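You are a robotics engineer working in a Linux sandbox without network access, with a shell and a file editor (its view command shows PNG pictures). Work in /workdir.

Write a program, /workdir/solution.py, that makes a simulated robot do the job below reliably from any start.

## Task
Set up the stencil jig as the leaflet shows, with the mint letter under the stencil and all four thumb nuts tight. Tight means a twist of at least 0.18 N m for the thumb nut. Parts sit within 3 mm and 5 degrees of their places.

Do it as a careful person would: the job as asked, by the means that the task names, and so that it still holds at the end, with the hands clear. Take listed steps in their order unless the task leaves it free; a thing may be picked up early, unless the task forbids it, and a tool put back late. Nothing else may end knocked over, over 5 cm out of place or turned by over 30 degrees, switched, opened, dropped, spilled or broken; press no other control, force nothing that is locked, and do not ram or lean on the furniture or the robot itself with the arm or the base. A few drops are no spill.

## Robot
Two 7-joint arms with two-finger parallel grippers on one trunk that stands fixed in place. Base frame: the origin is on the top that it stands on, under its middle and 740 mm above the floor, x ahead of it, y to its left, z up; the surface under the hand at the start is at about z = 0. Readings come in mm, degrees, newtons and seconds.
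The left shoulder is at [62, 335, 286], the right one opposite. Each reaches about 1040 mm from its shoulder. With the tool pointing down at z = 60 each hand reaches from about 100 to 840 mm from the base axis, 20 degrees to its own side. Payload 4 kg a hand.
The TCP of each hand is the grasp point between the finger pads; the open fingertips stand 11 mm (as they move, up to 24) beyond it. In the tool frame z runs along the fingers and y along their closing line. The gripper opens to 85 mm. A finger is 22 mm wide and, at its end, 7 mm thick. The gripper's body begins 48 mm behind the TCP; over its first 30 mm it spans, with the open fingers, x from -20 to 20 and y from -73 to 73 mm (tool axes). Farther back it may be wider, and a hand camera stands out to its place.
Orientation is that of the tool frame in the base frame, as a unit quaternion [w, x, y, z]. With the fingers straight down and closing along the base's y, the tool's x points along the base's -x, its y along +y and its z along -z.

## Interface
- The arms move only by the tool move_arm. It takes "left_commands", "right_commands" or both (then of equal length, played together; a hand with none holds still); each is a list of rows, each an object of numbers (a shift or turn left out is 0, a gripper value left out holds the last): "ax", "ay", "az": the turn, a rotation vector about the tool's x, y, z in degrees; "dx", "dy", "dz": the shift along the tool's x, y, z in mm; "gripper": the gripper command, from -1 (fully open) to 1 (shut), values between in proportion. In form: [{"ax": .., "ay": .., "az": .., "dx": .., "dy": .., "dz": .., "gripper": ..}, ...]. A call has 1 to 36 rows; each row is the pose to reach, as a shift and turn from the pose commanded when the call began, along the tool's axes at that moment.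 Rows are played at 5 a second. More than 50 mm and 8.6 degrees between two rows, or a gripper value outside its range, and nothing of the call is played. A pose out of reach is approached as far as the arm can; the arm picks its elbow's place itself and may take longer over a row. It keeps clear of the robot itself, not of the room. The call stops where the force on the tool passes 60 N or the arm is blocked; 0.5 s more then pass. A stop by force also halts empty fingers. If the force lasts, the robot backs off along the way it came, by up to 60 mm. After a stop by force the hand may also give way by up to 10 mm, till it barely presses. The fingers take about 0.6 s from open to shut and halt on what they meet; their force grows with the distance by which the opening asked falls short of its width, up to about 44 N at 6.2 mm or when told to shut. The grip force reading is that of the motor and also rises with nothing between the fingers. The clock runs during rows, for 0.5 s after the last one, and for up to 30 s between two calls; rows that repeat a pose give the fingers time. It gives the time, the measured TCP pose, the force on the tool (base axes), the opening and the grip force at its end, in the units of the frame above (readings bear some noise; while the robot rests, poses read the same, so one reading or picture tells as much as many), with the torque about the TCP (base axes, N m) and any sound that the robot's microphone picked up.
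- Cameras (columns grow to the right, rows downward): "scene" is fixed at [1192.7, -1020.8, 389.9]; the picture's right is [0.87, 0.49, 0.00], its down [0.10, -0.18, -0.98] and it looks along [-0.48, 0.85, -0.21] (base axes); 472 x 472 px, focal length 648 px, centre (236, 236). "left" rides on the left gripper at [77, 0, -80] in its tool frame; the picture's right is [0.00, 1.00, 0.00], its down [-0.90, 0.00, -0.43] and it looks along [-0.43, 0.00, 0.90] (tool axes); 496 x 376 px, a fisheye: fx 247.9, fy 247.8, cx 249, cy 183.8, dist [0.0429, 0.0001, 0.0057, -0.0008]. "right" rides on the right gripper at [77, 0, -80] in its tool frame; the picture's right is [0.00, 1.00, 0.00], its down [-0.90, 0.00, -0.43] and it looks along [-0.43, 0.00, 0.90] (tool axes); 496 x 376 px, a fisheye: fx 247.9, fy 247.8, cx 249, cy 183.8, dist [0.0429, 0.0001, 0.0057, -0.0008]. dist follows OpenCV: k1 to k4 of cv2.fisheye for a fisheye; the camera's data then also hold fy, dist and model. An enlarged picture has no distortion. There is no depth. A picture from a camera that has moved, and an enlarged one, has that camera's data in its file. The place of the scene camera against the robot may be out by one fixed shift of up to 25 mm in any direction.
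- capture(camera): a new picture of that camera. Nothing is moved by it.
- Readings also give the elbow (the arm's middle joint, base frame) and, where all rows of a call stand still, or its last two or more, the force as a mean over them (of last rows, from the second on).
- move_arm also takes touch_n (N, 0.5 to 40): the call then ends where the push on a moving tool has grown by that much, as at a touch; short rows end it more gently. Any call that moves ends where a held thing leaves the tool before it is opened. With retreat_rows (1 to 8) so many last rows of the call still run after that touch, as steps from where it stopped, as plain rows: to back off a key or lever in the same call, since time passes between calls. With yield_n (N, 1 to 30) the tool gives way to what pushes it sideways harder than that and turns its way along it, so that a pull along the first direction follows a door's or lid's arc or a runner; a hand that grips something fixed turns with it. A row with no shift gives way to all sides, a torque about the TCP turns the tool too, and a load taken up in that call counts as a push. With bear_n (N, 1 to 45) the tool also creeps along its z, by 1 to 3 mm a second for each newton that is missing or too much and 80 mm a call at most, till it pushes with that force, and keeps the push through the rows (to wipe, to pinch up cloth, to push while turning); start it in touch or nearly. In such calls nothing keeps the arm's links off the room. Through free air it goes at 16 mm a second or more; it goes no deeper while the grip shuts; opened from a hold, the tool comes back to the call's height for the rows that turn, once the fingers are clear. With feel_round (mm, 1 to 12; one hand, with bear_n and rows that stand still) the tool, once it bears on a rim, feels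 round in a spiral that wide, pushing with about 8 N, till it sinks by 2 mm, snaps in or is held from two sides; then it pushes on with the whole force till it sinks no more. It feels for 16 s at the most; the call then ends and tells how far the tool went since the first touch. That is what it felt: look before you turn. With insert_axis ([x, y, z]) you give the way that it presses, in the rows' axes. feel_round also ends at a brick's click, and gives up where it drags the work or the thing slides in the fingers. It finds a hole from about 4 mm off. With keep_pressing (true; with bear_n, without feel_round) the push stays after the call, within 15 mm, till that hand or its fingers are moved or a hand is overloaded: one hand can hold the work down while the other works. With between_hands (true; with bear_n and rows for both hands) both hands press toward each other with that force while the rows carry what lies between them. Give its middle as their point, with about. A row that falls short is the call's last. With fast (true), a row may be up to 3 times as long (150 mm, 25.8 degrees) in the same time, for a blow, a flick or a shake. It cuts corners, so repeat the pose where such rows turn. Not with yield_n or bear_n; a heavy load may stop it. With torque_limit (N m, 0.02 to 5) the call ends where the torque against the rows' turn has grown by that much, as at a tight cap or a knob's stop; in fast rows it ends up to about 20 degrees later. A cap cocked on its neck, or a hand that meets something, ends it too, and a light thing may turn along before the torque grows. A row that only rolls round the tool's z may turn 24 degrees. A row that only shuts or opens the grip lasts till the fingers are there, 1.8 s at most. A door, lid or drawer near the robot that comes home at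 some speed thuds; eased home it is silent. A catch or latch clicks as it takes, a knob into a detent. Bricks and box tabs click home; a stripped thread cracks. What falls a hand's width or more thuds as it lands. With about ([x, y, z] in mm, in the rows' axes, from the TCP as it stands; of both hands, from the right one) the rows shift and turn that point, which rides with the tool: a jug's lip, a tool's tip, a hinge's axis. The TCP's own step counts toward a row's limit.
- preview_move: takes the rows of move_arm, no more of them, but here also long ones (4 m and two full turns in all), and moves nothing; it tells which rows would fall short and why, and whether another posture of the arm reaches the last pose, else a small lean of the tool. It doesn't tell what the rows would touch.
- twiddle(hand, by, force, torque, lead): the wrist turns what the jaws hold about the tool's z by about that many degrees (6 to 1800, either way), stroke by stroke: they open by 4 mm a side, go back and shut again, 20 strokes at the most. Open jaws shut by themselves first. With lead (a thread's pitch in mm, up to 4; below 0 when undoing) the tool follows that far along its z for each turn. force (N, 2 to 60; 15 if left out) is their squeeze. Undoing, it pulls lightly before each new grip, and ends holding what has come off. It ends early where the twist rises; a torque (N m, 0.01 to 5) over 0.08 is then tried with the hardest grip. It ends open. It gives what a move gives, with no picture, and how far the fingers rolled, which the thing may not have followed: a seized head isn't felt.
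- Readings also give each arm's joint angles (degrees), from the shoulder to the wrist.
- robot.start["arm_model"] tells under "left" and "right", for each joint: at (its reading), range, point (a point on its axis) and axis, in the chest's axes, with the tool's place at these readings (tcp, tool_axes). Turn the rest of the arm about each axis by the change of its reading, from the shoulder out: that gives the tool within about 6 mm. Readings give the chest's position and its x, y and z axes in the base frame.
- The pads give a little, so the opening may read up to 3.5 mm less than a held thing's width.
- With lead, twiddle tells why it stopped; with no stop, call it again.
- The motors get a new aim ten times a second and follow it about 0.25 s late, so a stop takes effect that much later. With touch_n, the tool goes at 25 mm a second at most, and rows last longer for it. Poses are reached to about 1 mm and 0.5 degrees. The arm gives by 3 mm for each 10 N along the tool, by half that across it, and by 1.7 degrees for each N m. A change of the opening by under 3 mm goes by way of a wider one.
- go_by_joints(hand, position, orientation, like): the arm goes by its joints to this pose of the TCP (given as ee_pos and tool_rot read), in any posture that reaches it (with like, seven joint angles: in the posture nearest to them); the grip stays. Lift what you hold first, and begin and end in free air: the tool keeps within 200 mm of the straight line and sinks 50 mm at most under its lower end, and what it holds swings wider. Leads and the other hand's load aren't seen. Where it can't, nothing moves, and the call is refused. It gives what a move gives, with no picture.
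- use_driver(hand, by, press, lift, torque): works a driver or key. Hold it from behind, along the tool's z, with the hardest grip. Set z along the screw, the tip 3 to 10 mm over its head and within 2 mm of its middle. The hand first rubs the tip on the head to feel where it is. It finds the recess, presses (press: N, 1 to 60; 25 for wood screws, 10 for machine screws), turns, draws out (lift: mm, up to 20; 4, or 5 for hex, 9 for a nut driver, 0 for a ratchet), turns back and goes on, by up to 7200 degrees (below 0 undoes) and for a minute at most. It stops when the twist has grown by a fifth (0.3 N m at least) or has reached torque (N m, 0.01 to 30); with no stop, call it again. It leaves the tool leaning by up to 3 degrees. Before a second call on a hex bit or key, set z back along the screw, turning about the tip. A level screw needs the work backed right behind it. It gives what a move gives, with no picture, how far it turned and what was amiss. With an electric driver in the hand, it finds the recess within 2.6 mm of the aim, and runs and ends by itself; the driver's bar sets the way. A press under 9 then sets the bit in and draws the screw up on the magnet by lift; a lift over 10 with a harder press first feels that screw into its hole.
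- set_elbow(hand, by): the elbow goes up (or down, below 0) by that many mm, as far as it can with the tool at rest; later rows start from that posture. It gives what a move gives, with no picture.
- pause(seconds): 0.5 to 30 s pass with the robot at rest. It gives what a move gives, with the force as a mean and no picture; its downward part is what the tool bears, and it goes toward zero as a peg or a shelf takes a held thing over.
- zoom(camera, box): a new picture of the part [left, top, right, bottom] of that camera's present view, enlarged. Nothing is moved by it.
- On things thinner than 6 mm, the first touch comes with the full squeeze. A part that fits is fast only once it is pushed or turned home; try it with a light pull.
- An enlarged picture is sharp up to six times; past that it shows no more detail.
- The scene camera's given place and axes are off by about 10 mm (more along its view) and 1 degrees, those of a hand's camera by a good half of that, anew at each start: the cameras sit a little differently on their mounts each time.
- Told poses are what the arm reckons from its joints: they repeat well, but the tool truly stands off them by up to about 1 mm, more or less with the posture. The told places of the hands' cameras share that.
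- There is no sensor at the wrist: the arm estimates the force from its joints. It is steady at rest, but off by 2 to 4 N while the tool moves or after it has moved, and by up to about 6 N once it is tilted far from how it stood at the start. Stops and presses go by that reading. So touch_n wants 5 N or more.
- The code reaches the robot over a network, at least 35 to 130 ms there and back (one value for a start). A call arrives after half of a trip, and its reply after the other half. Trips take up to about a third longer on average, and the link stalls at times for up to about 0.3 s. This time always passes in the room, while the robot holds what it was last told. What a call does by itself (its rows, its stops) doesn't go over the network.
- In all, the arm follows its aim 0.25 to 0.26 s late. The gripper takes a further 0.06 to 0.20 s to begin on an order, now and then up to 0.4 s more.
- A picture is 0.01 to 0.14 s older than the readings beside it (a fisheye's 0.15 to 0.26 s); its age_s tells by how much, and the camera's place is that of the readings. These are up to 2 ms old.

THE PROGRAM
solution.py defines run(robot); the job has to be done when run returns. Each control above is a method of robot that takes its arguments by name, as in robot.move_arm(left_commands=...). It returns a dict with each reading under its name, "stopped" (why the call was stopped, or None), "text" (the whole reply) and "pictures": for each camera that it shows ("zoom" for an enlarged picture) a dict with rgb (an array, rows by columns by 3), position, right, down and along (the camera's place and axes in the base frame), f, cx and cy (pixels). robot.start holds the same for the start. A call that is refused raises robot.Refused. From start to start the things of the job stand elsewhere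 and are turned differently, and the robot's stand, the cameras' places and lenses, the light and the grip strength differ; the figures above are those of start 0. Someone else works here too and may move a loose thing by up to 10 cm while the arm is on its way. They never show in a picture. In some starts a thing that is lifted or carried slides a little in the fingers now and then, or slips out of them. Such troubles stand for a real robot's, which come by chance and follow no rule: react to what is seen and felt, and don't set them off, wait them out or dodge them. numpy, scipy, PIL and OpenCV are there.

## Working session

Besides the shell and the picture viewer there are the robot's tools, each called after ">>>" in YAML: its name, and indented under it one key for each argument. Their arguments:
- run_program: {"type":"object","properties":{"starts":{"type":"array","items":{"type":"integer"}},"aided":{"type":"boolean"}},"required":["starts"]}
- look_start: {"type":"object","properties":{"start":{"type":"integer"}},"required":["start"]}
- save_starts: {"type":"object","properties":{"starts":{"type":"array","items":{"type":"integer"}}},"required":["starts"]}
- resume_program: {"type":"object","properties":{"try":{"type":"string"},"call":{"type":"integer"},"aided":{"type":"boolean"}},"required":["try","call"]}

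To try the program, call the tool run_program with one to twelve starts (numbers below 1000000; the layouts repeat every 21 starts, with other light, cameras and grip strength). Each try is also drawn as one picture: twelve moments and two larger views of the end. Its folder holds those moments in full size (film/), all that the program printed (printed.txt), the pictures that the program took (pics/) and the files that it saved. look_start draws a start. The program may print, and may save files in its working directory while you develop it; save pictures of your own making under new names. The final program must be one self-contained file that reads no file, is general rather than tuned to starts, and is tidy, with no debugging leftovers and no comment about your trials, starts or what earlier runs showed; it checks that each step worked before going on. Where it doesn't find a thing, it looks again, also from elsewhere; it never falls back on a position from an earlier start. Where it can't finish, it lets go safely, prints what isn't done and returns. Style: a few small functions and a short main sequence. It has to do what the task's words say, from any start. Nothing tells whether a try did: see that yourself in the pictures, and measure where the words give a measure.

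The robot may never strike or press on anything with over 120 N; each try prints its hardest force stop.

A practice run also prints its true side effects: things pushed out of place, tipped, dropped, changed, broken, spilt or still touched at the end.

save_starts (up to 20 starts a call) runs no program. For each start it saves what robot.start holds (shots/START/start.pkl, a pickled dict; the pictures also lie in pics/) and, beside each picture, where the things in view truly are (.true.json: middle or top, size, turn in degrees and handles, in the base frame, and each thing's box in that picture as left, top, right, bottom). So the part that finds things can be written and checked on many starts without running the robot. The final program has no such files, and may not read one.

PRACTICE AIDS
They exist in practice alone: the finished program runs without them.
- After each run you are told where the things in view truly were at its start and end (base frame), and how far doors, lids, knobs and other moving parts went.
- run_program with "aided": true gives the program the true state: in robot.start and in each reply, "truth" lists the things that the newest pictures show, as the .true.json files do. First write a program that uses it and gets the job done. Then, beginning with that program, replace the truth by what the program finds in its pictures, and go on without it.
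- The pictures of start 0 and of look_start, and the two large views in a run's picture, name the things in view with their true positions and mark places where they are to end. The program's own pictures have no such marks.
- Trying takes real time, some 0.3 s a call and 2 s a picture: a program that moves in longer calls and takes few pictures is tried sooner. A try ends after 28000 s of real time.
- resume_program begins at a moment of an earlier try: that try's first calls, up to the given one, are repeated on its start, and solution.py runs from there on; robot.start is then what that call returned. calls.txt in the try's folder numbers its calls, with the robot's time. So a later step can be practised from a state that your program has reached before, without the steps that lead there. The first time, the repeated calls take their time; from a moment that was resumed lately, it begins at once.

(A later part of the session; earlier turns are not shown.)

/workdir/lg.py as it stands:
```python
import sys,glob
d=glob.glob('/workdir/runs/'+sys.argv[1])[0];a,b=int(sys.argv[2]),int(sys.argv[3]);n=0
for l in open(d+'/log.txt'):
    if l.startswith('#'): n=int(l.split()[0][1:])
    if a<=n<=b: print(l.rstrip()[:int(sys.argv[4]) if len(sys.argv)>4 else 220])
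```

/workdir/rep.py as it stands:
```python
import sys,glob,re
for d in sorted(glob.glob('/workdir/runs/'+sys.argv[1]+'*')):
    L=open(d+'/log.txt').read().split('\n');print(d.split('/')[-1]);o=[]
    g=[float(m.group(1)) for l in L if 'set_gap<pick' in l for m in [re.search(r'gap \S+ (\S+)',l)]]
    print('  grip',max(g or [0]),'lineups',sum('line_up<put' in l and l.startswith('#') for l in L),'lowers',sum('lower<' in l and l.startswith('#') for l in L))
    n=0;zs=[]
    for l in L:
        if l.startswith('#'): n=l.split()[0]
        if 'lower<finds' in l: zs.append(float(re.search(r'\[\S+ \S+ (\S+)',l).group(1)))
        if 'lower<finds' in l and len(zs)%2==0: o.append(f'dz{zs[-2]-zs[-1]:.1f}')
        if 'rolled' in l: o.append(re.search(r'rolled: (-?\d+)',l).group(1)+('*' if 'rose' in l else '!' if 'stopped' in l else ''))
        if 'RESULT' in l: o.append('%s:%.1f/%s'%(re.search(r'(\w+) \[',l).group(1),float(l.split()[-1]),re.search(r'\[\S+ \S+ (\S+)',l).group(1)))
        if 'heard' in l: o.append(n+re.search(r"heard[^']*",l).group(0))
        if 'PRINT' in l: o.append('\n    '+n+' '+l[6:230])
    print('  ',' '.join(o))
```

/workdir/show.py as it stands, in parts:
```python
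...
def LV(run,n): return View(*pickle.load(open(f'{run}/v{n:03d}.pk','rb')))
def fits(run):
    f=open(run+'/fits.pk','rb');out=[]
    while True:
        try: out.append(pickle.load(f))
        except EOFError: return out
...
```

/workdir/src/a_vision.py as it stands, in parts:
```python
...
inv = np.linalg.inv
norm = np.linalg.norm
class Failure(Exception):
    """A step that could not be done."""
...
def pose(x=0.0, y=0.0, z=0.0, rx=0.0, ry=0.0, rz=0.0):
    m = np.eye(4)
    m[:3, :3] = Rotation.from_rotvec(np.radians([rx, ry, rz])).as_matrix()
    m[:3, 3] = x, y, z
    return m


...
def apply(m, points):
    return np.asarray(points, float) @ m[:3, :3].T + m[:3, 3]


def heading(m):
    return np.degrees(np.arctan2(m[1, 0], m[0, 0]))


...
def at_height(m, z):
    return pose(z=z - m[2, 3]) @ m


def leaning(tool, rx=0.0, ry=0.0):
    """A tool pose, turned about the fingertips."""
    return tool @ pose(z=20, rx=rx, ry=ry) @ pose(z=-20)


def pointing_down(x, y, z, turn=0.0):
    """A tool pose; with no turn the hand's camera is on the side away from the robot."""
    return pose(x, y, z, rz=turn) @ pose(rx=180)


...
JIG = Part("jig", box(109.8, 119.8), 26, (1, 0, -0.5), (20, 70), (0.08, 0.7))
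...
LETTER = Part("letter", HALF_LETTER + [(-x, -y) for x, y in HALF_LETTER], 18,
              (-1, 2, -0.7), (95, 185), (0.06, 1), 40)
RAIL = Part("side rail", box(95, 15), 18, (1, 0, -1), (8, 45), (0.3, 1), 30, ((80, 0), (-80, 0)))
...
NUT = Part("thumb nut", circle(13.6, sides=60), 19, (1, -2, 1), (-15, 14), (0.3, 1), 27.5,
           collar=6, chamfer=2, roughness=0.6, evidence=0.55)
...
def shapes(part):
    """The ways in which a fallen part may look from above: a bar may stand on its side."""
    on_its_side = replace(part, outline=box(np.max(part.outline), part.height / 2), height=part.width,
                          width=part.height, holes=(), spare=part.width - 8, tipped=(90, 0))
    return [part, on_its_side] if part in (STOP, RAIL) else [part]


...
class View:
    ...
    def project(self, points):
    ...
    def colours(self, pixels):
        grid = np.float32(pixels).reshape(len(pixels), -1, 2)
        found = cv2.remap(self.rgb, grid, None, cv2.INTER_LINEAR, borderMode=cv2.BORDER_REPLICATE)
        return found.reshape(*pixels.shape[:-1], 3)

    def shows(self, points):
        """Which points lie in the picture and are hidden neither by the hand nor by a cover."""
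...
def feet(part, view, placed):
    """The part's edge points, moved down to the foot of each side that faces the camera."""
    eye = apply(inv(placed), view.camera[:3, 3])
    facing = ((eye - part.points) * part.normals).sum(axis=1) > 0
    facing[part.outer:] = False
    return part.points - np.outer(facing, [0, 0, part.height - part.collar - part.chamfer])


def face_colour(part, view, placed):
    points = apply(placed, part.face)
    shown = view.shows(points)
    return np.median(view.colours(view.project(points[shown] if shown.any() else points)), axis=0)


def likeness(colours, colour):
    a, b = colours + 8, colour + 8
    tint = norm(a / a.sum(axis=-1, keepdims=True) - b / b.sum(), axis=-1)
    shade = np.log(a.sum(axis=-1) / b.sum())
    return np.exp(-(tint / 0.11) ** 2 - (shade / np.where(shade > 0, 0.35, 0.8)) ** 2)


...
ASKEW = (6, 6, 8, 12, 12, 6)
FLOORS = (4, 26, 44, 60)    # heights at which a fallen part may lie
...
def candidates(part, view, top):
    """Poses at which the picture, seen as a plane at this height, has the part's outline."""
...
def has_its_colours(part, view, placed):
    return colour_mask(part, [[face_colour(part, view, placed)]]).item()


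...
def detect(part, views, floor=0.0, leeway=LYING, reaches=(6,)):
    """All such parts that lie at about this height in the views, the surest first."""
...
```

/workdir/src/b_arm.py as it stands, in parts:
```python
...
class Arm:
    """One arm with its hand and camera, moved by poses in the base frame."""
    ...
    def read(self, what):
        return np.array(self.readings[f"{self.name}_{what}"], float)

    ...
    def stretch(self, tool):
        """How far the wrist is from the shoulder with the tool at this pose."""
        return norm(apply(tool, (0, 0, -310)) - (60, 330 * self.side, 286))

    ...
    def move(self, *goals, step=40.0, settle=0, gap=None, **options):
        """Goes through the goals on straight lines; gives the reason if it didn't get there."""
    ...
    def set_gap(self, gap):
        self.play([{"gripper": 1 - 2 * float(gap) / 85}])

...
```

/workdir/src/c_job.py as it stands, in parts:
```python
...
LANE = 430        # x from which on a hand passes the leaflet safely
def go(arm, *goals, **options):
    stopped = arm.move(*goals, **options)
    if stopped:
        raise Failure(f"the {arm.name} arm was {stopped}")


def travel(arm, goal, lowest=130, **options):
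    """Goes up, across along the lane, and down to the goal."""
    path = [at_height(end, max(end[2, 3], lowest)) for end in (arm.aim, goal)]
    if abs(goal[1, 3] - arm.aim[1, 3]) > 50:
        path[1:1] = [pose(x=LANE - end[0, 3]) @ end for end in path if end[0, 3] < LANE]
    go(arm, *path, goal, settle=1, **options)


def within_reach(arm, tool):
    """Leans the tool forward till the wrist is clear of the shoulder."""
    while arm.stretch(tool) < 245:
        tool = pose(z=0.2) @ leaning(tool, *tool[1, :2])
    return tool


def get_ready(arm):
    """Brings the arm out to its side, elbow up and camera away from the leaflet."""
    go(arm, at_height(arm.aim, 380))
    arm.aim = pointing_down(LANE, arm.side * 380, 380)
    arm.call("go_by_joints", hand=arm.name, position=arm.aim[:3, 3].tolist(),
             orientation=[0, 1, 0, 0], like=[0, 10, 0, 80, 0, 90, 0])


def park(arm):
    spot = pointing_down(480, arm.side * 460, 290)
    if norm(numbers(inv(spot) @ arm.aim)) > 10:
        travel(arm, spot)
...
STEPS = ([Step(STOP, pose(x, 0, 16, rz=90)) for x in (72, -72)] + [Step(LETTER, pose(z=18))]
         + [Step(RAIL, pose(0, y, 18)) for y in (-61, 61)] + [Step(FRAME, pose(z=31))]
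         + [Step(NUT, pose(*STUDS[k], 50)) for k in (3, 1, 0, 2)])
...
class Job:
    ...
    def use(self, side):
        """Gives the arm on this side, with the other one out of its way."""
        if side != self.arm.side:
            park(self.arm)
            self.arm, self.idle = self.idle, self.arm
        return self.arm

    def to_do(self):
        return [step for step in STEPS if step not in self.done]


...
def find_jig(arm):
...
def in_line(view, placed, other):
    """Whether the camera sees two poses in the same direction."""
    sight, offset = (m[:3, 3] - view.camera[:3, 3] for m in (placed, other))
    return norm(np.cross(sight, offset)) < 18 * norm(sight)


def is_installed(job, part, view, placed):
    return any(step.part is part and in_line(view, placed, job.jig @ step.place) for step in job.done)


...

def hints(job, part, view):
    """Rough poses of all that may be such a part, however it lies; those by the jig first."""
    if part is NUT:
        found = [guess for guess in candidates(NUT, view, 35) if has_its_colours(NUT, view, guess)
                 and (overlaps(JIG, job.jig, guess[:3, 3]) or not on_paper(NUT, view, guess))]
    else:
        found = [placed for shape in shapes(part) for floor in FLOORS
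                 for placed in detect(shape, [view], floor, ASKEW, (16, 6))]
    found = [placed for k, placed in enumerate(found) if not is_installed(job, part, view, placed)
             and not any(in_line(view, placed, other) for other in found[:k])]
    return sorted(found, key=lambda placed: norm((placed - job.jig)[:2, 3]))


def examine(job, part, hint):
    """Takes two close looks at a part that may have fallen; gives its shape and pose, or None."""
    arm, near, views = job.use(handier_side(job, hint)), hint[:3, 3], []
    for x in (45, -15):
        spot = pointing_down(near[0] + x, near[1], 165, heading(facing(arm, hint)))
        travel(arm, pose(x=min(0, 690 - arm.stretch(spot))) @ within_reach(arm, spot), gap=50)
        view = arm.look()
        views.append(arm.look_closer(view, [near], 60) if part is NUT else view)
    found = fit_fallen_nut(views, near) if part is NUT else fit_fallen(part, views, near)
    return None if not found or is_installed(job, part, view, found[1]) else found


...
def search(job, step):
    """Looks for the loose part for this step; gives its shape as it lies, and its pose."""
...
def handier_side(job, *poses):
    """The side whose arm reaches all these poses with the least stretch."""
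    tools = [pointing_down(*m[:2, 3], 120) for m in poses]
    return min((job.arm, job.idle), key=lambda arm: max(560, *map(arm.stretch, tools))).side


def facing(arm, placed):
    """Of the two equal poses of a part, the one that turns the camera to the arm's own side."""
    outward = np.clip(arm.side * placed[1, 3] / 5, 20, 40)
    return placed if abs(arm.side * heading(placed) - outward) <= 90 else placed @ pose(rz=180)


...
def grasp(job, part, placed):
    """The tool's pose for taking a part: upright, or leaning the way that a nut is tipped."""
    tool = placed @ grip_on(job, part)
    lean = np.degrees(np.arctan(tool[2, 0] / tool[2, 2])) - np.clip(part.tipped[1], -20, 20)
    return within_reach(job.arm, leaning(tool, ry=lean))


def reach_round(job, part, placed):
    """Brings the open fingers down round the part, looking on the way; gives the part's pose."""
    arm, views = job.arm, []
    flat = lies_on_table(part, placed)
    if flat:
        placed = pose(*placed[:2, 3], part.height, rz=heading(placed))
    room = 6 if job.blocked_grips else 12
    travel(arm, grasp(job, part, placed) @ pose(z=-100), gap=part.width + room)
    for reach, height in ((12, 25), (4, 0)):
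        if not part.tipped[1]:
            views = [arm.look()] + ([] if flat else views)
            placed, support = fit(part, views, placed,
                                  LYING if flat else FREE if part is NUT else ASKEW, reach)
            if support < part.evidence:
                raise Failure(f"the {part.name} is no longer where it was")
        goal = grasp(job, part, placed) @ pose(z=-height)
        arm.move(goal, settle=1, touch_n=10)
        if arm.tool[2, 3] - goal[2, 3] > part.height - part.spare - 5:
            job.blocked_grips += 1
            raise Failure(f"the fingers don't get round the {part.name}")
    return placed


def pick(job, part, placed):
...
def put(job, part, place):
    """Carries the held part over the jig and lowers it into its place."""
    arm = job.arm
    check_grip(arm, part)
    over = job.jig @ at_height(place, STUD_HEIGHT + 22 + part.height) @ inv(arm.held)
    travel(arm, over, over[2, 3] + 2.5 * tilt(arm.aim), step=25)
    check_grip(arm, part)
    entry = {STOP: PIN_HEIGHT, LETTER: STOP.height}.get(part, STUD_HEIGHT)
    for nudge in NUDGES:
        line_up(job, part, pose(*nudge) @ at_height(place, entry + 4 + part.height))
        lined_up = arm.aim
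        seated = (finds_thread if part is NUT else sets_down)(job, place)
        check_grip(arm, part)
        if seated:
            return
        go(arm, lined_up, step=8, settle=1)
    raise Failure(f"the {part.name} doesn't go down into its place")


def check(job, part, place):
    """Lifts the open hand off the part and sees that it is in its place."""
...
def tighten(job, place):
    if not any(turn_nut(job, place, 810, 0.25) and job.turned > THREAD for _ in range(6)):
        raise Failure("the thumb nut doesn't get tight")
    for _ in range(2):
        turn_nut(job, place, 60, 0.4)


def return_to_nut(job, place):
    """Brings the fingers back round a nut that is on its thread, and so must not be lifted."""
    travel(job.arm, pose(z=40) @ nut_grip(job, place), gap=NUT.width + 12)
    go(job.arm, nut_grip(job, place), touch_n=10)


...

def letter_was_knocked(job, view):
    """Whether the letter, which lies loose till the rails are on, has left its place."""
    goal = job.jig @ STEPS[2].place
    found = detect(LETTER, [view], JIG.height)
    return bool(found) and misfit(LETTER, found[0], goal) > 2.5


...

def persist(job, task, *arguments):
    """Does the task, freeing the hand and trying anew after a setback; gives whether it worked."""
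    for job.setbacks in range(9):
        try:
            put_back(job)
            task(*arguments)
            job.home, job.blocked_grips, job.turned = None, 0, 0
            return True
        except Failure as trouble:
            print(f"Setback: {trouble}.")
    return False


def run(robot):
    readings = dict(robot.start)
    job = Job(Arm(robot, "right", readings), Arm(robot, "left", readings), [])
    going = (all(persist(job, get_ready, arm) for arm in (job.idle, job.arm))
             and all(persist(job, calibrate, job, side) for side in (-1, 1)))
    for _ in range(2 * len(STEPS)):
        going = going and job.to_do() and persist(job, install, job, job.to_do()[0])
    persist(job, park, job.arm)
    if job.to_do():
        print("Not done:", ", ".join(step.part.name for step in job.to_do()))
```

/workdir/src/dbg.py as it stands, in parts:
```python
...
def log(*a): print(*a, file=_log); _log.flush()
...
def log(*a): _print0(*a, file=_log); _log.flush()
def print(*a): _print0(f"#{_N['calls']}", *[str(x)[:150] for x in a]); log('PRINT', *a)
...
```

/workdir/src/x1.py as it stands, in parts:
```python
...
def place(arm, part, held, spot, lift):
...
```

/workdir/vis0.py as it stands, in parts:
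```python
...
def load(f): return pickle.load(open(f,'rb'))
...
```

```bash
cd /workdir && python3 lg.py 020_start7 32 44 170 | grep -v detect;  python3 lg.py 020_start7 72 76 330; python3 lg.py 020_start16 161 200 140 | grep -v "^#\|fit jig"; grep -h "TIP" runs/020*/log.txt;  grep -h "EXAM" runs/020_start18/log.txt
```

```text
#32 t62.2 l travel<reach_round [442.7 358.7 126.5 -0.1 -0.2 100.2] F [-1.4 -1.6 0.6] T [0.37 -0.19 0.12] gap 34.3 0.1
    fit end stop reach_round<pick [33] [444.27 358.56 16 0 0 100.04] d [-0.6 -0.93 0 0 0 -0.13] 1.0
#34 t66.0 l reach_round<pick [444.1 358.3 51.6 -0.2 -0.1 100.1] F [-2 -1.3 -0.6] T [0.29 -0.28 -0.02] gap 34.3 0.2 {'touch_n': 10}
    fit end stop reach_round<pick [35] [441.85 357.86 16 0 0 99.37] d [-0.27 2.5 0 0 0 -0.67] 0.16
PRINT Setback: the end stop is no longer where it was.
#36 t70.0 l travel<find_jig [500.1 -0.1 289.6 -0 0 0.2] F [-0.1 -0.5 0] T [0.11 0.07 0] gap 34.3 0.1
#38 t71.7 l travel<lookouts [500.9 -0.8 289.7 -0 0 0.2] F [-0.3 -1.1 -0.3] T [0.22 0.07 -0.02] gap 34.3 0.1
    fit jig follow_jig<lookouts [39] [460.18 -30.63 26 0 0 0.06] d [-0.5 0.12 0 0 0 -0.09] 0.99
#40 t82.6 l travel<examine [334.7 301.9 164.6 -0.2 0 79.8] F [0.5 0.9 0] T [0.12 0.1 -0.05] gap 50.5 0.0
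#42 t84.2 l travel<examine [274.6 301.5 165.2 -0.2 0 79.8] F [-0.5 -1.2 -1] T [0.38 -0.13 -0.05] gap 50.5 0.0
PRINT EXAMINE end stop [289 301 20] -> ('[0 0]', '[286.89 304.47 15.3 7.42 6.97 78.28]')
#44 t95.2 l travel<reach_round [291.4 304.4 127.8 0.2 1.9 78.4] F [-1.3 -2.1 -0.2] T [0.43 -0.19 0.12] gap 33.7 0.0
    fit end stop reach_round<pick [45] [286.73 304.73 16 0 0 78.71] d [0.22 0.22 0 0 0 0.19] 1.0
#72 t133.6 l put<install [406.5 427.2 34.2 -0 0.2 94.8] F [0.3 -1.4 -0.7] T [0.23 -0.02 -0.1] gap 29.7 0.1
#73 t134.6 l set_gap<put [406.4 427.3 34.1 -0 0.2 94.8] F [0.5 -1.5 -0.5] T [0.27 0.1 -0.06] gap 22.1 41.5
#74 t137.6 l put<install [424.9 428.8 86.6 -9.7 64.5 100.9] F [-0.1 -0.2 2.7] T [-0.08 0.22 0.04] gap 22.1 42.1  ['left hand out of reach, approached as far as the arm can: row 11 (row 11: joint 6 at its end (1 is at the shoulder); short by 3.0 mm and 7.0 degrees)']
PRINT Setback: the left arm was at the end of its reach.
#75 t138.3 l travel<put_back [425.3 428.7 92.8 -9.5 63.7 100.7] F [-0.1 -1.2 2.3] T [-0.05 0.18 -0.19] gap 22.1 41.4  ['left hand out of reach, approached as far as the arm can: row 1 (row 1: joint 6 at its end (1 is at the shoulder); short by 18.0 mm and 0.0 degrees)']
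PRINT Setback: the left arm was at the end of its reach.
#76 t139.1 l travel<put_back [425.2 428.7 98.8 -9.5 63.7 100.7] F [0.8 -2.8 3.2] T [0.02 0.18 -0.3] gap 22.1 42.3  ['left hand out of reach, approached as far as the arm can: row 1 (row 1: joint 6 at its end (1 is at the shoulder); short by 16.0 mm and 0.0 degrees)']
PRINT Setback: the left arm was at the end of its reach.
PRINT Setback: the fingers don't get round the side rail.
    detect jig [163] (0,) ['[460.47 -127.86 26.78 0.08 -0.05 0.03]']
    detect letter [163] (26,) ['[460.27 -129.98 44 0 0 1.39]']
    detect letter [165] () []
    detect letter [167] () []
    detect letter [170] () []
    detect letter [173] () ['[456.68 -110.72 18 0 0 1.55]']
    detect letter [176] () []
    detect letter [179] () ['[449.07 -115.31 18 0 0 1.37]']
    detect letter [182] () []
    detect letter [185] () []
    detect letter [188] () []
PRINT Setback: no loose letter can be found.
    detect jig [190] (0,) ['[462.03 -128.71 27.31 -0.03 0.1 -0.06]']
    detect letter [192] (4,) ['[461.09 -131.99 43.34 0.87 -0.25 1.26]']
    detect letter [192] (26,) ['[461.24 -131.96 43.9 0.98 -0.5 1.26]']
    detect letter [192] (44,) ['[461.35 -131.93 44.31 1.08 -0.69 1.26]']
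    detect letter [192] (60,) ['[461.49 -131.9 44.8 1.2 -0.91 1.27]']
    detect letter [195, 197] (4,) ['[460.38 -130.78 43.05 0.3 -0.04 1.37]']
    detect letter [195, 197] (26,) ['[460.38 -130.78 43.05 0.3 -0.04 1.37]']
    detect letter [195, 197] (44,) ['[460.38 -130.78 43.05 0.3 -0.04 1.37]']
    detect letter [195, 197] (60,) ['[460.38 -130.78 43.05 0.3 -0.04 1.37]']
PRINT EXAMINE letter [461 -132 43] -> ('[0 0]', '[460.38 -130.78 43.05 0.3 -0.04 1.37]')
    fit letter reach_round<pick [199] [460.08 -130.95 42.57 -0.04 0.13 1.49] d [-0.31 -0.17 -0.49 -0.34 0.18 0.12] 1.0
    fit letter reach_round<pick [201, 199] [460.14 -130.87 42.79 -0.14 0.34 1.48] d [0.06 0.08 0.23 -0.1 0.2 -0.01] 1.0
PRINT TIP [([484.0, 115.0, 9.0], 0), ([464.0, 221.0, 9.0], 0)]
PRINT TIP [([436.0, 14.0, 9.0], 180), ([464.0, 113.0, 9.0], 0)]
PRINT TIP [([464.0, 233.0, 9.0], 0), ([448.0, 326.0, 9.0], 0)]
PRINT TIP [([449.0, 309.0, 9.0], 0)]
PRINT EXAMINE end stop [291 281 21] -> ('[0 0]', '[270.36 289.67 15.95 -2.51 -1.49 71.91]')
PRINT EXAMINE end stop [525 401 22] -> ('[0 0]', '[524.55 403.94 16.53 6.21 2.37 52.65]')
PRINT EXAMINE side rail [364 51 35] -> None
PRINT EXAMINE side rail [463 234 19] -> ('[0 0]', '[462.94 233.17 19.22 0.08 -0.32 7.33]')
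PRINT EXAMINE side rail [364 51 35] -> None
PRINT EXAMINE side rail [560 92 37] -> ('[90 0]', '[558.94 94.09 36.98 8.76 -5.4 -89.66]')
PRINT EXAMINE side rail [368 55 40] -> None
PRINT EXAMINE side rail [561 93 36] -> ('[90 0]', '[561.24 95.94 17.23 -8.71 8.14 -89.62]')
PRINT EXAMINE side rail [361 45 29] -> None
PRINT EXAMINE side rail [561 92 38] -> None
PRINT EXAMINE side rail [457 -35 37] -> None
PRINT EXAMINE side rail [448 309 20] -> ('[0 0]', '[448.02 309.1 18.35 -0.21 0.14 -4.81]')
```

```bash
cd /workdir && export OMP_NUM_THREADS=1 OPENBLAS_NUM_THREADS=1; cat > c1.py <<'E'
from show import *
def tint(c): c=c+8; return c/c.sum(axis=-1,keepdims=True)
def hsv(c): return cv2.cvtColor(np.float32([[c/255]]),cv2.COLOR_RGB2HSV)[0,0]
def out(part,v,p):
    ring=apply(p,(feet(part,v,p)+4*part.normals)[:part.outer]);ring=ring[v.shows(ring)]
    return np.percentile(norm(tint(v.colours(v.project(ring)))-tint(face_colour(part,v,p)),axis=1),25)
for run in sorted(glob.glob('runs/015*')+glob.glob('runs/014*')+glob.glob('runs/013*')):
    o=[]
    for name,ns,g,p,a,k in fits(run):
        if name=='side rail' and 35<p[2,3]<50 and len(ns)<=2:
            v=LV(run,ns[0]);o.append((out(RAIL,v,p),*hsv(face_colour(RAIL,v,p))[:2]))
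    j=[(LV(run,ns[0]),p) for name,ns,g,p,a,k in fits(run) if name=='jig' and len(ns)==1][:1]
    if o: print(run,np.min(o,0),np.max(o,0),[hsv(face_colour(JIG,v,p))[:2] for v,p in j])
import re
run='runs/020_start18'
for l in open(run+'/log.txt'):
    m=re.search(r'detect side rail \[(\d+)\] \(4,',l)
    if m:
        v=LV(run,int(m.group(1)))
        for sh in shapes(RAIL):
            for p in detect(sh,[v],4,ASKEW,(16,6)): print(m.group(1),sh.tipped,p[:3,3],out(sh,v,p).round(3),hsv(face_colour(sh,v,p)))
E
python3 c1.py | uniq | head -40; sed -n 160,165p runs/020_start13/calls.txt;  sed -n 143,148p runs/020_start16/calls.txt; python3 lg.py 020_start13 161 161 60; python3 lg.py 020_start16 144 144 60
```

```text
runs/013_start2 [ 0.07 20.14  0.61] [ 0.07 22.16  0.62] [array([31.13,  0.46], dtype=float32)]
runs/013_start3 [ 0.07 20.63  0.59] [ 0.07 21.83  0.61] [array([40.71,  0.35], dtype=float32)]
runs/013_start7 [ 0.07 22.5   0.6 ] [ 0.07 23.97  0.61] [array([35.94,  0.41], dtype=float32)]
runs/014_start10 [ 0.07 21.14  0.56] [ 0.07 22.92  0.57] [array([33.17,  0.39], dtype=float32)]
runs/014_start11 [ 0.07 21.81  0.59] [ 0.08 23.53  0.6 ] [array([33.33,  0.43], dtype=float32)]
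runs/014_start12 [ 0.07 20.73  0.55] [ 0.07 22.58  0.57] [array([35.43,  0.36], dtype=float32)]
runs/014_start3 [ 0.06 20.27  0.58] [ 0.07 22.83  0.6 ] [array([40.62,  0.35], dtype=float32)]
runs/014_start8 [ 0.07 18.89  0.61] [ 0.08 20.32  0.61] [array([29.22,  0.47], dtype=float32)]
runs/015_start15 [ 0.07 21.97  0.56] [ 0.09 24.68  0.57] [array([39.92,  0.35], dtype=float32)]
runs/015_start19 [ 0.07 20.21  0.57] [ 0.07 22.61  0.59] [array([33.12,  0.42], dtype=float32)]
runs/015_start20 [ 0.07 22.4   0.59] [ 0.07 22.4   0.59] [array([31.87,  0.44], dtype=float32)]
148 (0, 0) [462.8  233.61  19.35] 0.107 [18.78  0.51  0.93]
148 (0, 0) [447.04 326.33  20.4 ] 0.097 [24.3   0.51  1.  ]
148 (90, 0) [450.65 320.08  37.07] 0.016 [21.99  0.52  0.99]
148 (90, 0) [463.69 231.92  35.26] 0.05 [18.66  0.51  0.93]
148 (90, 0) [364.03  51.09  34.98] 0.037 [32.04  0.37  0.91]
148 (0, 0) [462.8  233.61  19.35] 0.107 [18.78  0.51  0.93]
148 (0, 0) [447.04 326.33  20.4 ] 0.097 [24.3   0.51  1.  ]
148 (90, 0) [450.65 320.08  37.07] 0.016 [21.99  0.52  0.99]
148 (90, 0) [463.69 231.92  35.26] 0.05 [18.66  0.51  0.93]
148 (90, 0) [364.03  51.09  34.98] 0.037 [32.04  0.37  0.91]
194 (0, 0) [447.98 309.17  19.99] 0.109 [21.67  0.54  0.91]
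194 (90, 0) [560.47  92.28  37.06] 0.013 [32.44  0.38  0.91]
194 (90, 0) [452.18 293.51  39.99] 0.012 [21.23  0.54  0.89]
194 (90, 0) [364.49  51.35  35.08] 0.05 [33.23  0.4   0.77]
194 (90, 0) [459.2  -34.17  38.59] 0.01 [32.3   0.37  0.89]
194 (90, 0) [194.4  111.97  32.24] 0.081 [37.49  0.4   0.76]
194 (0, 0) [447.98 309.17  19.99] 0.109 [21.67  0.54  0.91]
194 (90, 0) [560.47  92.28  37.06] 0.013 [32.44  0.38  0.91]
194 (90, 0) [452.18 293.51  39.99] 0.012 [21.23  0.54  0.89]
194 (90, 0) [364.49  51.35  35.08] 0.05 [33.23  0.4   0.77]
194 (90, 0) [459.2  -34.17  38.59] 0.01 [32.3   0.37  0.89]
194 (90, 0) [194.4  111.97  32.24] 0.081 [37.49  0.4   0.76]
211 (0, 0) [448.46 308.78  20.94] 0.107 [22.22  0.53  0.98]
211 (90, 0) [560.7   92.74  36.45] 0.011 [33.7   0.37  0.99]
211 (90, 0) [451.95 305.29  36.03] 0.033 [21.22  0.53  0.96]
211 (90, 0) [367.7   55.    40.11] 0.066 [32.16  0.41  0.86]
211 (90, 0) [196.09 112.66  33.54] 0.085 [37.61  0.39  0.83]
211 (90, 0) [455.55 -34.47  37.42] 0.007 [33.05  0.36  0.96]
211 (0, 0) [448.46 308.78  20.94] 0.107 [22.22  0.53  0.98]
160 300.7 s move_arm
161 303.8 s move_arm
162 304.0 s capture
163 306.4 s move_arm
164 306.6 s capture
165 308.5 s move_arm
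143 213.8 s move_arm
144 217.5 s move_arm
145 217.6 s capture
146 220.5 s move_arm
147 220.6 s capture
148 223.0 s move_arm
#161 t303.8 l put<install [474.6 127.6 137.1 -0.2 0.2 -0.7] 
PRINT TIP [([484.0, 115.0, 9.0], 0), ([464.0, 221.0, 9.0], 0
PRINT Setback: tipped.
#144 t217.5 r put<install [429.8 43.1 136.2 0.1 -0 -0.5] F [
PRINT TIP [([436.0, 14.0, 9.0], 180), ([464.0, 113.0, 9.0], 
PRINT Setback: tipped.
```

```bash
cd /workdir && python3 - <<'E'
s=open('src/a_vision.py').read()
s=s.replace('''def likeness(colours, colour):
    a, b = colours + 8, colour + 8
    tint = norm(a / a.sum(axis=-1, keepdims=True) - b / b.sum(), axis=-1)
    shade = np.log(a.sum(axis=-1) / b.sum())
    return np.exp(-(tint / 0.11) ** 2 - (shade / np.where(shade > 0, 0.35, 0.8)) ** 2)
''','''def tint_gap(colours, colour):
    a, b = colours + 8, colour + 8
    return norm(a / a.sum(axis=-1, keepdims=True) - b / b.sum(), axis=-1)


def likeness(colours, colour):
    shade = np.log((colours + 8).sum(axis=-1) / (colour + 8).sum())
    shade /= np.where(shade > 0, 0.35, 0.8)
    return np.exp(-(tint_gap(colours, colour) / 0.11) ** 2 - shade ** 2)
''')
open('src/a_vision.py','w').write(s)
s=open('src/c_job.py').read()
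a=s.index("def travel(");b=s.index("def get_ready")
s=s[:a]+'''def within_reach(arm, tool):
    """Leans the tool forward till the wrist is clear of the shoulder."""
    while arm.stretch(tool) < 245:
        tool = pose(z=0.2) @ leaning(tool, *tool[1, :2])
    return tool


def travel(arm, goal, lowest=130, **options):
    """Goes up while coming upright, across along the lane, and down to the goal."""
    x, y, z = arm.aim[:3, 3]
    path = [within_reach(arm, pointing_down(x, y, max(z, lowest), heading(arm.aim))),
            at_height(goal, max(goal[2, 3], lowest))]
    if abs(goal[1, 3] - y) > 50:
        path[1:1] = [pose(x=LANE - end[0, 3]) @ end for end in path if end[0, 3] < LANE]
    go(arm, *path, goal, settle=1, **options)


'''+s[b:]
a=s.index("def hints(");b=s.index("def examine")
s=s[:a]+'''def hints(job, part, view):
    """Rough poses of all that may be such a part, however it lies; those by the jig first."""
    if part is NUT:
        found = [guess for guess in candidates(NUT, view, 35) if has_its_colours(NUT, view, guess)]
    else:
        found = [placed for shape in shapes(part) for floor in FLOORS
                 for placed in detect(shape, [view], floor, ASKEW, (16, 6))]
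    wood, kept = face_colour(JIG, view, job.jig), []
    for placed in found:
        on_leaflet = placed[0, 3] < LANE - 110 and (part is NUT or abs(placed[1, 3]) < 200)
        if not (on_leaflet or tint_gap(face_colour(part, view, placed), wood) < 0.035
                or is_installed(job, part, view, placed)
                or any(in_line(view, placed, other) for other in kept)):
            kept.append(placed)
    return sorted(kept, key=lambda placed: norm((placed - job.jig)[:2, 3]))


'''+s[b:]
s=s.replace('''def reach_round(job, part, placed):''','''def drag_clear(job, part, placed):
    """Slides a part away from the jig under the fingertips, and back from what it may meet."""
    arm = job.arm
    on_top = pose(z=part.height - part.spare) @ grasp(job, part, placed)
    away = -np.sign(apply(inv(on_top), job.jig[:3, 3])[1])
    go(arm, pose(z=20) @ on_top)
    arm.set_gap(5)
    arm.move(pose(z=-3) @ on_top, step=2, touch_n=6)
    arm.move(arm.aim @ pose(y=away * 36), arm.aim @ pose(y=away * 18), step=4, bear_n=7)


def reach_round(job, part, placed):''')
s=s.replace('''            job.blocked_grips += 1
''','''            if flat and job.blocked_grips:
                drag_clear(job, part, placed)
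            job.blocked_grips += 1
''')
s=s.replace('''    """Carries the held part over the jig and lowers it into its place."""''','''    """Carries the held part over the jig and lowers it; gives whether it went into its place."""''')
s=s.replace('''        if seated:
            return
        go(arm, lined_up, step=8, settle=1)
    raise Failure(f"the {part.name} doesn't go down into its place")
''','''        if seated:
            return True
        go(arm, lined_up, step=8, settle=1)
    return False
''')
a=s.index("def letter_was_knocked");b=s.index("def persist")
s=s[:a]+'''def fetch(job, step):
    """Finds the step's part, takes it with the handier arm and puts it in its place."""
    shape, placed = search(job, step)
    home = placed if job.home is None else job.home
    arm = job.use(handier_side(job, placed, job.jig @ step.place if step.part is NUT else home))
    pick(job, shape, placed)
    if not put(job, shape, facing(arm, step.place)):
        if step.part is RAIL:     # the letter lies loose, and may have been pushed in the way
            job.done = [earlier for earlier in job.done if earlier.part is not LETTER]
        raise Failure(f"the {step.part.name} doesn't go down into its place")


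def do_next_step(job):
    step = job.to_do()[0]
    if job.setbacks:
        job.jig = find_jig(job.arm)[0]
    if job.turned:
        return_to_nut(job, step.place)
    else:
        fetch(job, step)
    if step.part is NUT:
        tighten(job, step.place)
    else:
        job.arm.set_gap(step.part.width + 9)
    check(job, step.part, facing(job.arm, step.place))
    job.done.append(step)


'''+s[b:]
s=s.replace("persist(job, install, job, job.to_do()[0])","persist(job, do_next_step, job)")
open('src/c_job.py','w').write(s)
E
cat > src/xr.py <<'E'
# development only: goes on from a moment of an earlier try
def run(robot):
    import glob
    readings = dict(robot.start)
    arms = [Arm(robot, "right", readings), Arm(robot, "left", readings)]
    key = min(RESUME, key=lambda k: abs(RESUME[k][0] - readings['t'])); _, n, limit = RESUME[key]
    del STEPS[limit:]
    for l in open(f'/workdir/runs/{key}/log.txt'):
        if l.startswith('#'): who = l.split()[2]
        if 'fit ' in l and 'calibrate' not in l:
            k = int(l.split('[')[1].split(']')[0].split(',')[0])
            arms[who == 'l'].mount = pickle.load(open(f'/workdir/runs/{key}/v{k:03d}.pk', 'rb'))[3]
    arms.sort(key=lambda a: abs(a.tool[1, 3]) > 450 and a.tool[2, 3] > 280)
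    job = Job(*arms, STEPS[:n])
    job.jig = find_jig(job.arm)[0]
    first = [1]
    def step(job):
        if first: first.pop(); raise Failure('resumed')
        do_next_step(job)
    while job.to_do() and persist(job, step, job): pass
    persist(job, park, job.arm)
E
(cat src/a_vision.py src/b_arm.py src/c_job.py src/dbg.py src/xr.py; echo "RESUME={'020_start13':(303.8,3,5),'020_start16':(217.5,3,5),'015_start16':(0,0,2)}") > solution.py; grep -n -B2 "DROP" runs/015_start16/log.txt | cut -c1-200; grep -n "pause" runs/015_start16/calls.txt
```

```text
35-#40 t74.8 l put<install [530.8 65.2 113.4 -0 -0.2 73.9] F [-1.4 -0.3 0.5] T [0.14 -0.12 0.02] gap 26.0 0.1  
36-#41 t76.8 l put<install [530.7 65 113.3 -0.1 -0.1 73.7] F [-1.7 -0.2 0.1] T [0.11 -0.17 0.07] gap 26.0 0.0 {'seconds': 1.5} 
37:PRINT DROP end stop 0.27 [([534.0, 169.0, 11.0], 29.0, 90), ([341.0, 207.0, 8.0], 75.0, 0)]
41:41 76.8 s pause
```

>>> resume_program:
  try: "020_start16"
  call: 144

```text
start 16: the program ran to its end; ended at 472 s after 168 calls; force stops 0; side effects: none; picture: runs/021_start16/film.png
truly, at the start (base frame, mm): stencil jig middle [460.0, -130.0, 33.0], turned 90.0 degrees; side rail middle [440.0, 42.0, 9.0], turned 90.0 degrees; end stop middle [528.0, 212.0, 8.0], turned 61.0 degrees; side rail middle [464.0, 113.0, 9.0], turned 92.0 degrees; end stop middle [341.0, 207.0, 8.0], turned 75.0 degrees; small serif letter middle [428.0, -502.0, 9.0], turned 70.0 degrees; stencil frame middle [476.0, -345.0, 7.0], turned 92.0 degrees; thumb nut middle [624.0, -315.0, 10.0], turned 128.0 degrees; thumb nut middle [619.0, -212.0, 10.0], turned 77.0 degrees; thumb nut middle [655.0, -37.0, 10.0], turned 73.0 degrees; thumb nut middle [649.0, 72.0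, 10.0], turned 112.0 degrees; leaflet middle [191.0, -13.0, 133.0], turned 88.0 degrees
truly, at the end (base frame, mm): 
#2 Setback: resumed.
#15 Setback: the fingers don't get round the side rail.
#32 Setback: the fingers don't get round the side rail.
#95 Setback: the side rail doesn't go down into its place.
```

```bash
cd /workdir && python3 lg.py 021_start16 27 70 150 | grep -v "detect\|fit jig\|travel<\(find\|look\|exam\)"; python3 rep.py 021; (cat src/a_vision.py src/b_arm.py src/c_job.py src/dbg.py src/xr.py; echo "RESUME={'020_start13':(303.8,3,4),'020_start16':(217.5,3,5),'015_start16':(76.8,0,2)}") > solution.py
```

```text
#28 t283.4 r reach_round<pick [425.6 15 48.2 -0 0.1 1.4] F [0.8 -0.8 0.9] T [-0.05 -0.03 -0.12] gap 36.0 0.0 {'touch_n': 10} ['stopped in row 1 (right
#29 t284.2 r drag_clear<reach_round [426.1 14.5 62 0.1 0 1.4] F [-0.2 0.7 1.3] T [-0.19 -0.07 -0.08] gap 36.0 0.1
#30 t285.4 r set_gap<drag_clear [426.1 14.7 61.9 0.1 0 1.5] F [0.3 -0.2 1.8] T [-0.09 0.02 -0.04] gap 4.4 0.1
#31 t288.6 r drag_clear<reach_round [426.4 14.5 42.2 0.1 0 1.4] F [-0.9 0.9 0.8] T [-0.24 -0.19 0.07] gap 4.4 0.1 {'touch_n': 6} ['stopped in row 12 (
#32 t292.2 r drag_clear<reach_round [425.6 33.4 42.2 0.2 -0.1 1.5] F [0.7 0.4 7.9] T [-0.02 0.13 -0.01] gap 3.6 0.0 {'bear_n': 7}
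PRINT Setback: the fingers don't get round the side rail.
PRINT EXAMINE side rail [435 26 21] -> ('[0 0]', '[435.22 27.82 18.07 -0.21 0.4 -0.26]')
#41 t316.4 r travel<reach_round [454.3 27.6 126.9 -0 -0.1 -0.3] F [-0.4 -1 1.4] T [-0.06 -0.04 0] gap 36.4 0.0
    fit side rail reach_round<pick [42] [434.84 27.73 18 0 0 -0.21] d [-0.38 -0.09 0 0 0 0.05] 1.0
#43 t320.3 r reach_round<pick [453.1 27.8 51.4 -0 -0.1 -0.3] F [-0.5 -0.6 0.8] T [-0.06 -0.13 -0.05] gap 36.4 0.0 {'touch_n': 10}
    fit side rail reach_round<pick [44] [435.06 27.74 18 0 0 -0.23] d [0.22 0 0 0 0 -0.03] 1.0
#45 t322.1 r reach_round<pick [452.9 27.9 26.4 -0 -0.1 -0.3] F [-0.2 -0.7 1.1] T [-0.08 -0.08 -0.08] gap 36.4 0.1 {'touch_n': 10}
#46 t323.1 r set_gap<pick [453 27.9 26.6 -0 -0.1 -0.3] F [0.7 -1.1 1.4] T [-0.01 0.06 -0.09] gap 30.0 31.1
#47 t326.7 r travel<put [478.9 -189.8 113.3 -0.1 -0 0.1] F [-0.6 -1 0.9] T [-0.04 -0.03 -0.02] gap 30.0 31.5
    fit side rail inspect<inspect [48, 49] [460.69 -188.85 104.65 -0.11 0.55 0.28] d [-0.24 1 -0.09 0 0.43 0.16] 0.94
#50 t328.1 r line_up<put [478.6 -190.7 95.5 0.2 -0.3 0.1] F [1.1 0.7 1.3] T [-0.27 0.2 0.13] gap 30.0 30.2
    fit side rail inspect<inspect [51, 52] [460.79 -189.58 86.81 0.26 0.19 0.24] d [0.34 0.12 0.06 0.03 -0.01 -0.03] 0.94
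#53 t331.3 r lower<sets_down [478.9 -190.6 70 0.2 -0.3 0.1] F [-0.9 -0.6 2.2] T [-0.02 -0.1 0.19] gap 30.0 30.8 {'touch_n': 9} ['stopped in row 11 (ri
#54 t332.9 r put<fetch [478.9 -190.5 95.9 0.2 -0.5 0.1] F [1 0 2.5] T [-0.16 0.14 -0.05] gap 30.0 30.6
    fit side rail inspect<inspect [55, 56] [460.98 -189.37 86.83 0.26 0.4 0.26] d [-0.13 0 -0.34 -0 0.32 0.01] 0.92
#57 t334.3 r line_up<put [478.6 -190.8 96 -0.2 -0.7 0.1] F [0.9 0 -0.4] T [-0.04 0.24 -0.06] gap 30.0 30.3
    fit side rail inspect<inspect [58, 59] [460.58 -189.68 86.89 -0.18 -0.02 0.26] d [-0.13 0.06 0.04 0.02 -0.19 0] 0.94
#60 t337.3 r lower<sets_down [478.8 -190.5 70.3 -0.2 -0.3 0.1] F [0.7 -1.4 2.9] T [0.01 0.23 -0.07] gap 30.0 30.8 {'touch_n': 9} ['stopped in row 11 (
#61 t338.9 r put<fetch [478.6 -191 96.2 -0.2 -0.7 0.1] F [0.4 -2.1 -0.7] T [0.27 0 -0.08] gap 30.0 30.5
    fit side rail inspect<inspect [62, 63] [460.53 -190.06 87.25 -0.19 0.17 0.27] d [-0.05 -0.17 0.16 -0.01 0.19 0.01] 0.94
#64 t340.3 r line_up<put [480.1 -191 95.7 0.2 -1.1 -0.3] F [1.2 -0.5 0.9] T [0.08 0.18 -0.08] gap 30.0 30.8
    fit side rail inspect<inspect [65, 66] [461.99 -189.82 86.72 0.2 -0.2 -0.21] d [-0.11 0.02 0.11 -0.07 0.08 -0.03] 0.94
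#67 t341.8 r line_up<put [479.7 -191.2 95.7 0.1 -1.1 -0.3] F [1.4 0.2 -0.8] T [-0.04 0.13 -0.11] gap 30.0 30.4
    fit side rail inspect<inspect [68, 69] [461.74 -189.94 86.94 0.06 -0.27 -0.22] d [0.15 0.1 0.22 -0.03 -0.06 -0.01] 0.94
#70 t343.4 r lower<sets_down [480.1 -191 91.4 0.2 -0.6 -0.5] F [0.4 -1.6 2.6] T [0.08 0.31 0.03] gap 30.0 30.8 {'touch_n': 9} ['stopped in row 4 (righ
021_start16
  grip 31.1 lineups 12 lowers 9
   
    #1 Setback: resumed. 
    #9 EXAMINE side rail [436 16 18] -> ('[0 0]', '[435.94 14.79 18.46 -0.24 -0.07 1.25]') 
    #15 Setback: the fingers don't get round the side rail. 
    #22 EXAMINE side rail [444 -19 92] -> ('[0 0]', '[436.13 15.25 17.53 -2.63 0.54 1.33]') 
    #32 Setback: the fingers don't get round the side rail. 
    #39 EXAMINE side rail [435 26 21] -> ('[0 0]', '[435.22 27.82 18.07 -0.21 0.4 -0.26]') 
    #95 Setback: the side rail doesn't go down into its place. 
    #107 EXAMINE letter [460 -131 43] -> ('[0 0]', '[460.26 -130.72 42.96 0.09 0.1 1.4]') letter:0.4/-0.76 rail:1.1/-0.46 rail:0.9/-0.51
```

>>> resume_program:
  try: "015_start16"
  call: 41

```text
start 16: the program ran to its end; ended at 242 s after 81 calls; force stops 0; side effects: none; picture: runs/022_start16/film.png
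truly, at the start (base frame, mm): stencil jig middle [460.0, -130.0, 33.0], turned 90.0 degrees; side rail middle [440.0, 42.0, 9.0], turned 90.0 degrees; end stop middle [528.0, 212.0, 8.0], turned 61.0 degrees; side rail middle [464.0, 113.0, 9.0], turned 92.0 degrees; end stop middle [341.0, 207.0, 8.0], turned 75.0 degrees; small serif letter middle [428.0, -502.0, 9.0], turned 70.0 degrees; stencil frame middle [476.0, -345.0, 7.0], turned 92.0 degrees; thumb nut middle [624.0, -315.0, 10.0], turned 128.0 degrees; thumb nut middle [619.0, -212.0, 10.0], turned 77.0 degrees; thumb nut middle [655.0, -37.0, 10.0], turned 73.0 degrees; thumb nut middle [649.0, 72.0, 10.0], turned 112.0 degrees; leaflet middle [191.0, -13.0, 133.0], turned 88.0 degrees
truly, at the end (base frame, mm): stencil jig middle [460.0, -130.0, 33.0], turned 90.0 degrees; side rail middle [440.0, 42.0, 9.0], turned 90.0 degrees; end stop middle [532.0, -130.0, 34.0], turned 90.0 degrees; side rail middle [464.0, 112.0, 9.0], turned 92.0 degrees; end stop middle [388.0, -130.0, 34.0], turned 90.0 degrees; small serif letter middle [428.0, -502.0, 9.0], turned 70.0 degrees; stencil frame middle [476.0, -345.0, 7.0], turned 92.0 degrees; thumb nut middle [624.0, -315.0, 10.0], turned 128.0 degrees; thumb nut middle [619.0, -212.0, 10.0], turned 77.0 degrees; thumb nut middle [655.0, -37.0, 10.0], turned 73.0 degrees; thumb nut middle [649.0, 72.0, 10.0], turned 112.0 degrees
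#2 Setback: resumed.
#16 Setback: the end stop is askew in the fingers.
#52 Setback: the end stop is no longer where it was.
```

```bash
cd /workdir && python3 rep.py 022; python3 lg.py 022_start16 47 53 170; grep -B14 "RESULT letter" runs/020_start16/log.txt | head -15 | cut -c1-170
```

```text
022_start16
  grip 31.1 lineups 3 lowers 2
   
    #1 Setback: resumed. 
    #9 EXAMINE end stop [537 164 27] -> ('[90 0]', '[535.9 169.55 25.25 13.24 2.38 28.69]') 
    #16 Setback: the end stop is askew in the fingers. 
    #28 EXAMINE end stop [534 168 20] -> ('[0 0]', '[534.17 170.86 16.58 2.67 0.35 29.06]') stop:0.7/-0.14 
    #51 Setback: the end stop is no longer where it was. 
    #59 EXAMINE end stop [406 180 23] -> ('[0 0]', '[402.46 184.71 15.23 4.57 2.72 69.94]') stop:0.4/-0.88
#47 t178.6 l travel<lookouts [499.8 -99.9 290.5 0.2 0.1 -0] F [0.4 -1.3 0.4] T [0.12 0.26 -0.04] gap 30.8 0.0
    fit jig follow_jig<lookouts [48] [461.61 -129.59 26 0 0 0.08] d [0.5 0.51 0 0 0 0.09] 1.0
    detect end stop [48] () ['[341.78 207.55 16 0 0 75.31]']
#49 t183.6 l travel<reach_round [340.8 207.2 127 -0.2 0 75.5] F [-0.8 -0.6 -0.1] T [0.02 -0.02 -0.05] gap 34.0 0.2
    fit end stop reach_round<pick [50] [341.6 207.24 16 0 0 74.83] d [-0.34 0.1 0 0 0 -0.49] 1.0
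#51 t187.5 l reach_round<pick [341.3 206.7 51.8 -0.1 0.2 74.9] F [-0.9 0.2 0.1] T [-0.07 0.01 0.06] gap 34.0 0.1 {'touch_n': 10}
    fit end stop reach_round<pick [52] [342.56 206.99 16 0 0 75.05] d [0 -1 0 0 0 0.22] 0.01
PRINT Setback: the end stop is no longer where it was.
#53 t191.6 l travel<find_jig [499.9 -0.2 289.7 -0.1 0.2 0.1] F [-1.2 -0.5 1.3] T [-0.03 -0.06 0] gap 34.0 0.1
    detect jig [54] (0,) ['[462.39 -128.8 27.06 0.11 0.13 0.08]']
    fit letter inspect<inspect [114, 115] [459.72 -128.82 63.98 -0.11 0.19 0.03] d [0.2 0.49 0.05 0.02 0 -0.01] 0.82
    fit jig follow_jig<inspect [114, 115] [460.45 -128.73 26 0 0 0.01] d [0.4 0.27 0 0 0 -0.02] 1.0
#116 t181.2 r lower<sets_down [459.6 -129.6 59.6 -0.1 -0.3 -0] F [-1.2 -2 1.7] T [0.06 -0.12 0.19] gap 40.0 30.2 {'touch_n': 9} ['stopped in row 8 (right hand): TOUCH']
#117 t182.4 r put<put [458.9 -130.1 72.3 -0 -0.7 -0] F [-0.2 -0.9 0] T [0.05 -0.08 0.07] gap 40.0 30.6  
    fit letter inspect<inspect [118, 119] [460.48 -129.04 63.77 -0.1 7.52 0.02] d [0.12 -0.15 -0.12 -0.22 7.55 -0.01] 0.95
    fit jig follow_jig<inspect [118, 119] [460.51 -128.79 26 0 0 0.03] d [0.05 -0.06 0 0 0 0.02] 1.0
#120 t183.8 r line_up<put [457.6 -129.7 72.9 0.1 -8.3 -0.1] F [-1 -0.7 1.9] T [0.11 0.04 0.15] gap 40.0 31.0  
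    fit letter inspect<inspect [121, 122] [460.17 -128.6 64.73 0.12 -0.05 -0.02] d [-0.12 0.03 0.08 0.1 0.01 0.07] 0.89
    fit jig follow_jig<inspect [121, 122] [460.09 -128.78 26 0 0 0.01] d [-0.41 0 0 0 0 -0.02] 0.99
#123 t186.2 r lower<sets_down [457.8 -130 51.6 -0 -8.1 -0.1] F [-1.1 0.6 5.6] T [-0.32 0.2 0] gap 40.0 30.5 {'touch_n': 9} 
#124 t187.6 r set_gap<install [457.6 -130.1 51.5 -0 -8.1 -0] F [-0.3 0.3 1.8] T [-0.21 0.02 0.02] gap 49.2 0.0  
#125 t188.9 r check<install [458.1 -129.7 94.7 -0 -8.1 -0] F [0.6 -0.2 0.7] T [0 0.13 0.05] gap 49.2 0.0  
    fit letter inspect<inspect [126, 127] [460.21 -128.63 43.29 -0.07 -0.09 -0] d [0.11 0.15 -0.71 -0.07 -0.09 -0.02] 0.98
    fit jig follow_jig<inspect [126, 127] [460.32 -128.46 26 0 0 -0.01] d [0.23 0.32 0 0 0 -0.03] 0.99
  RESULT letter [-0.12 -0.17 -0.71 -0.07 -0.09 0.01] 0.22374990698376931
```

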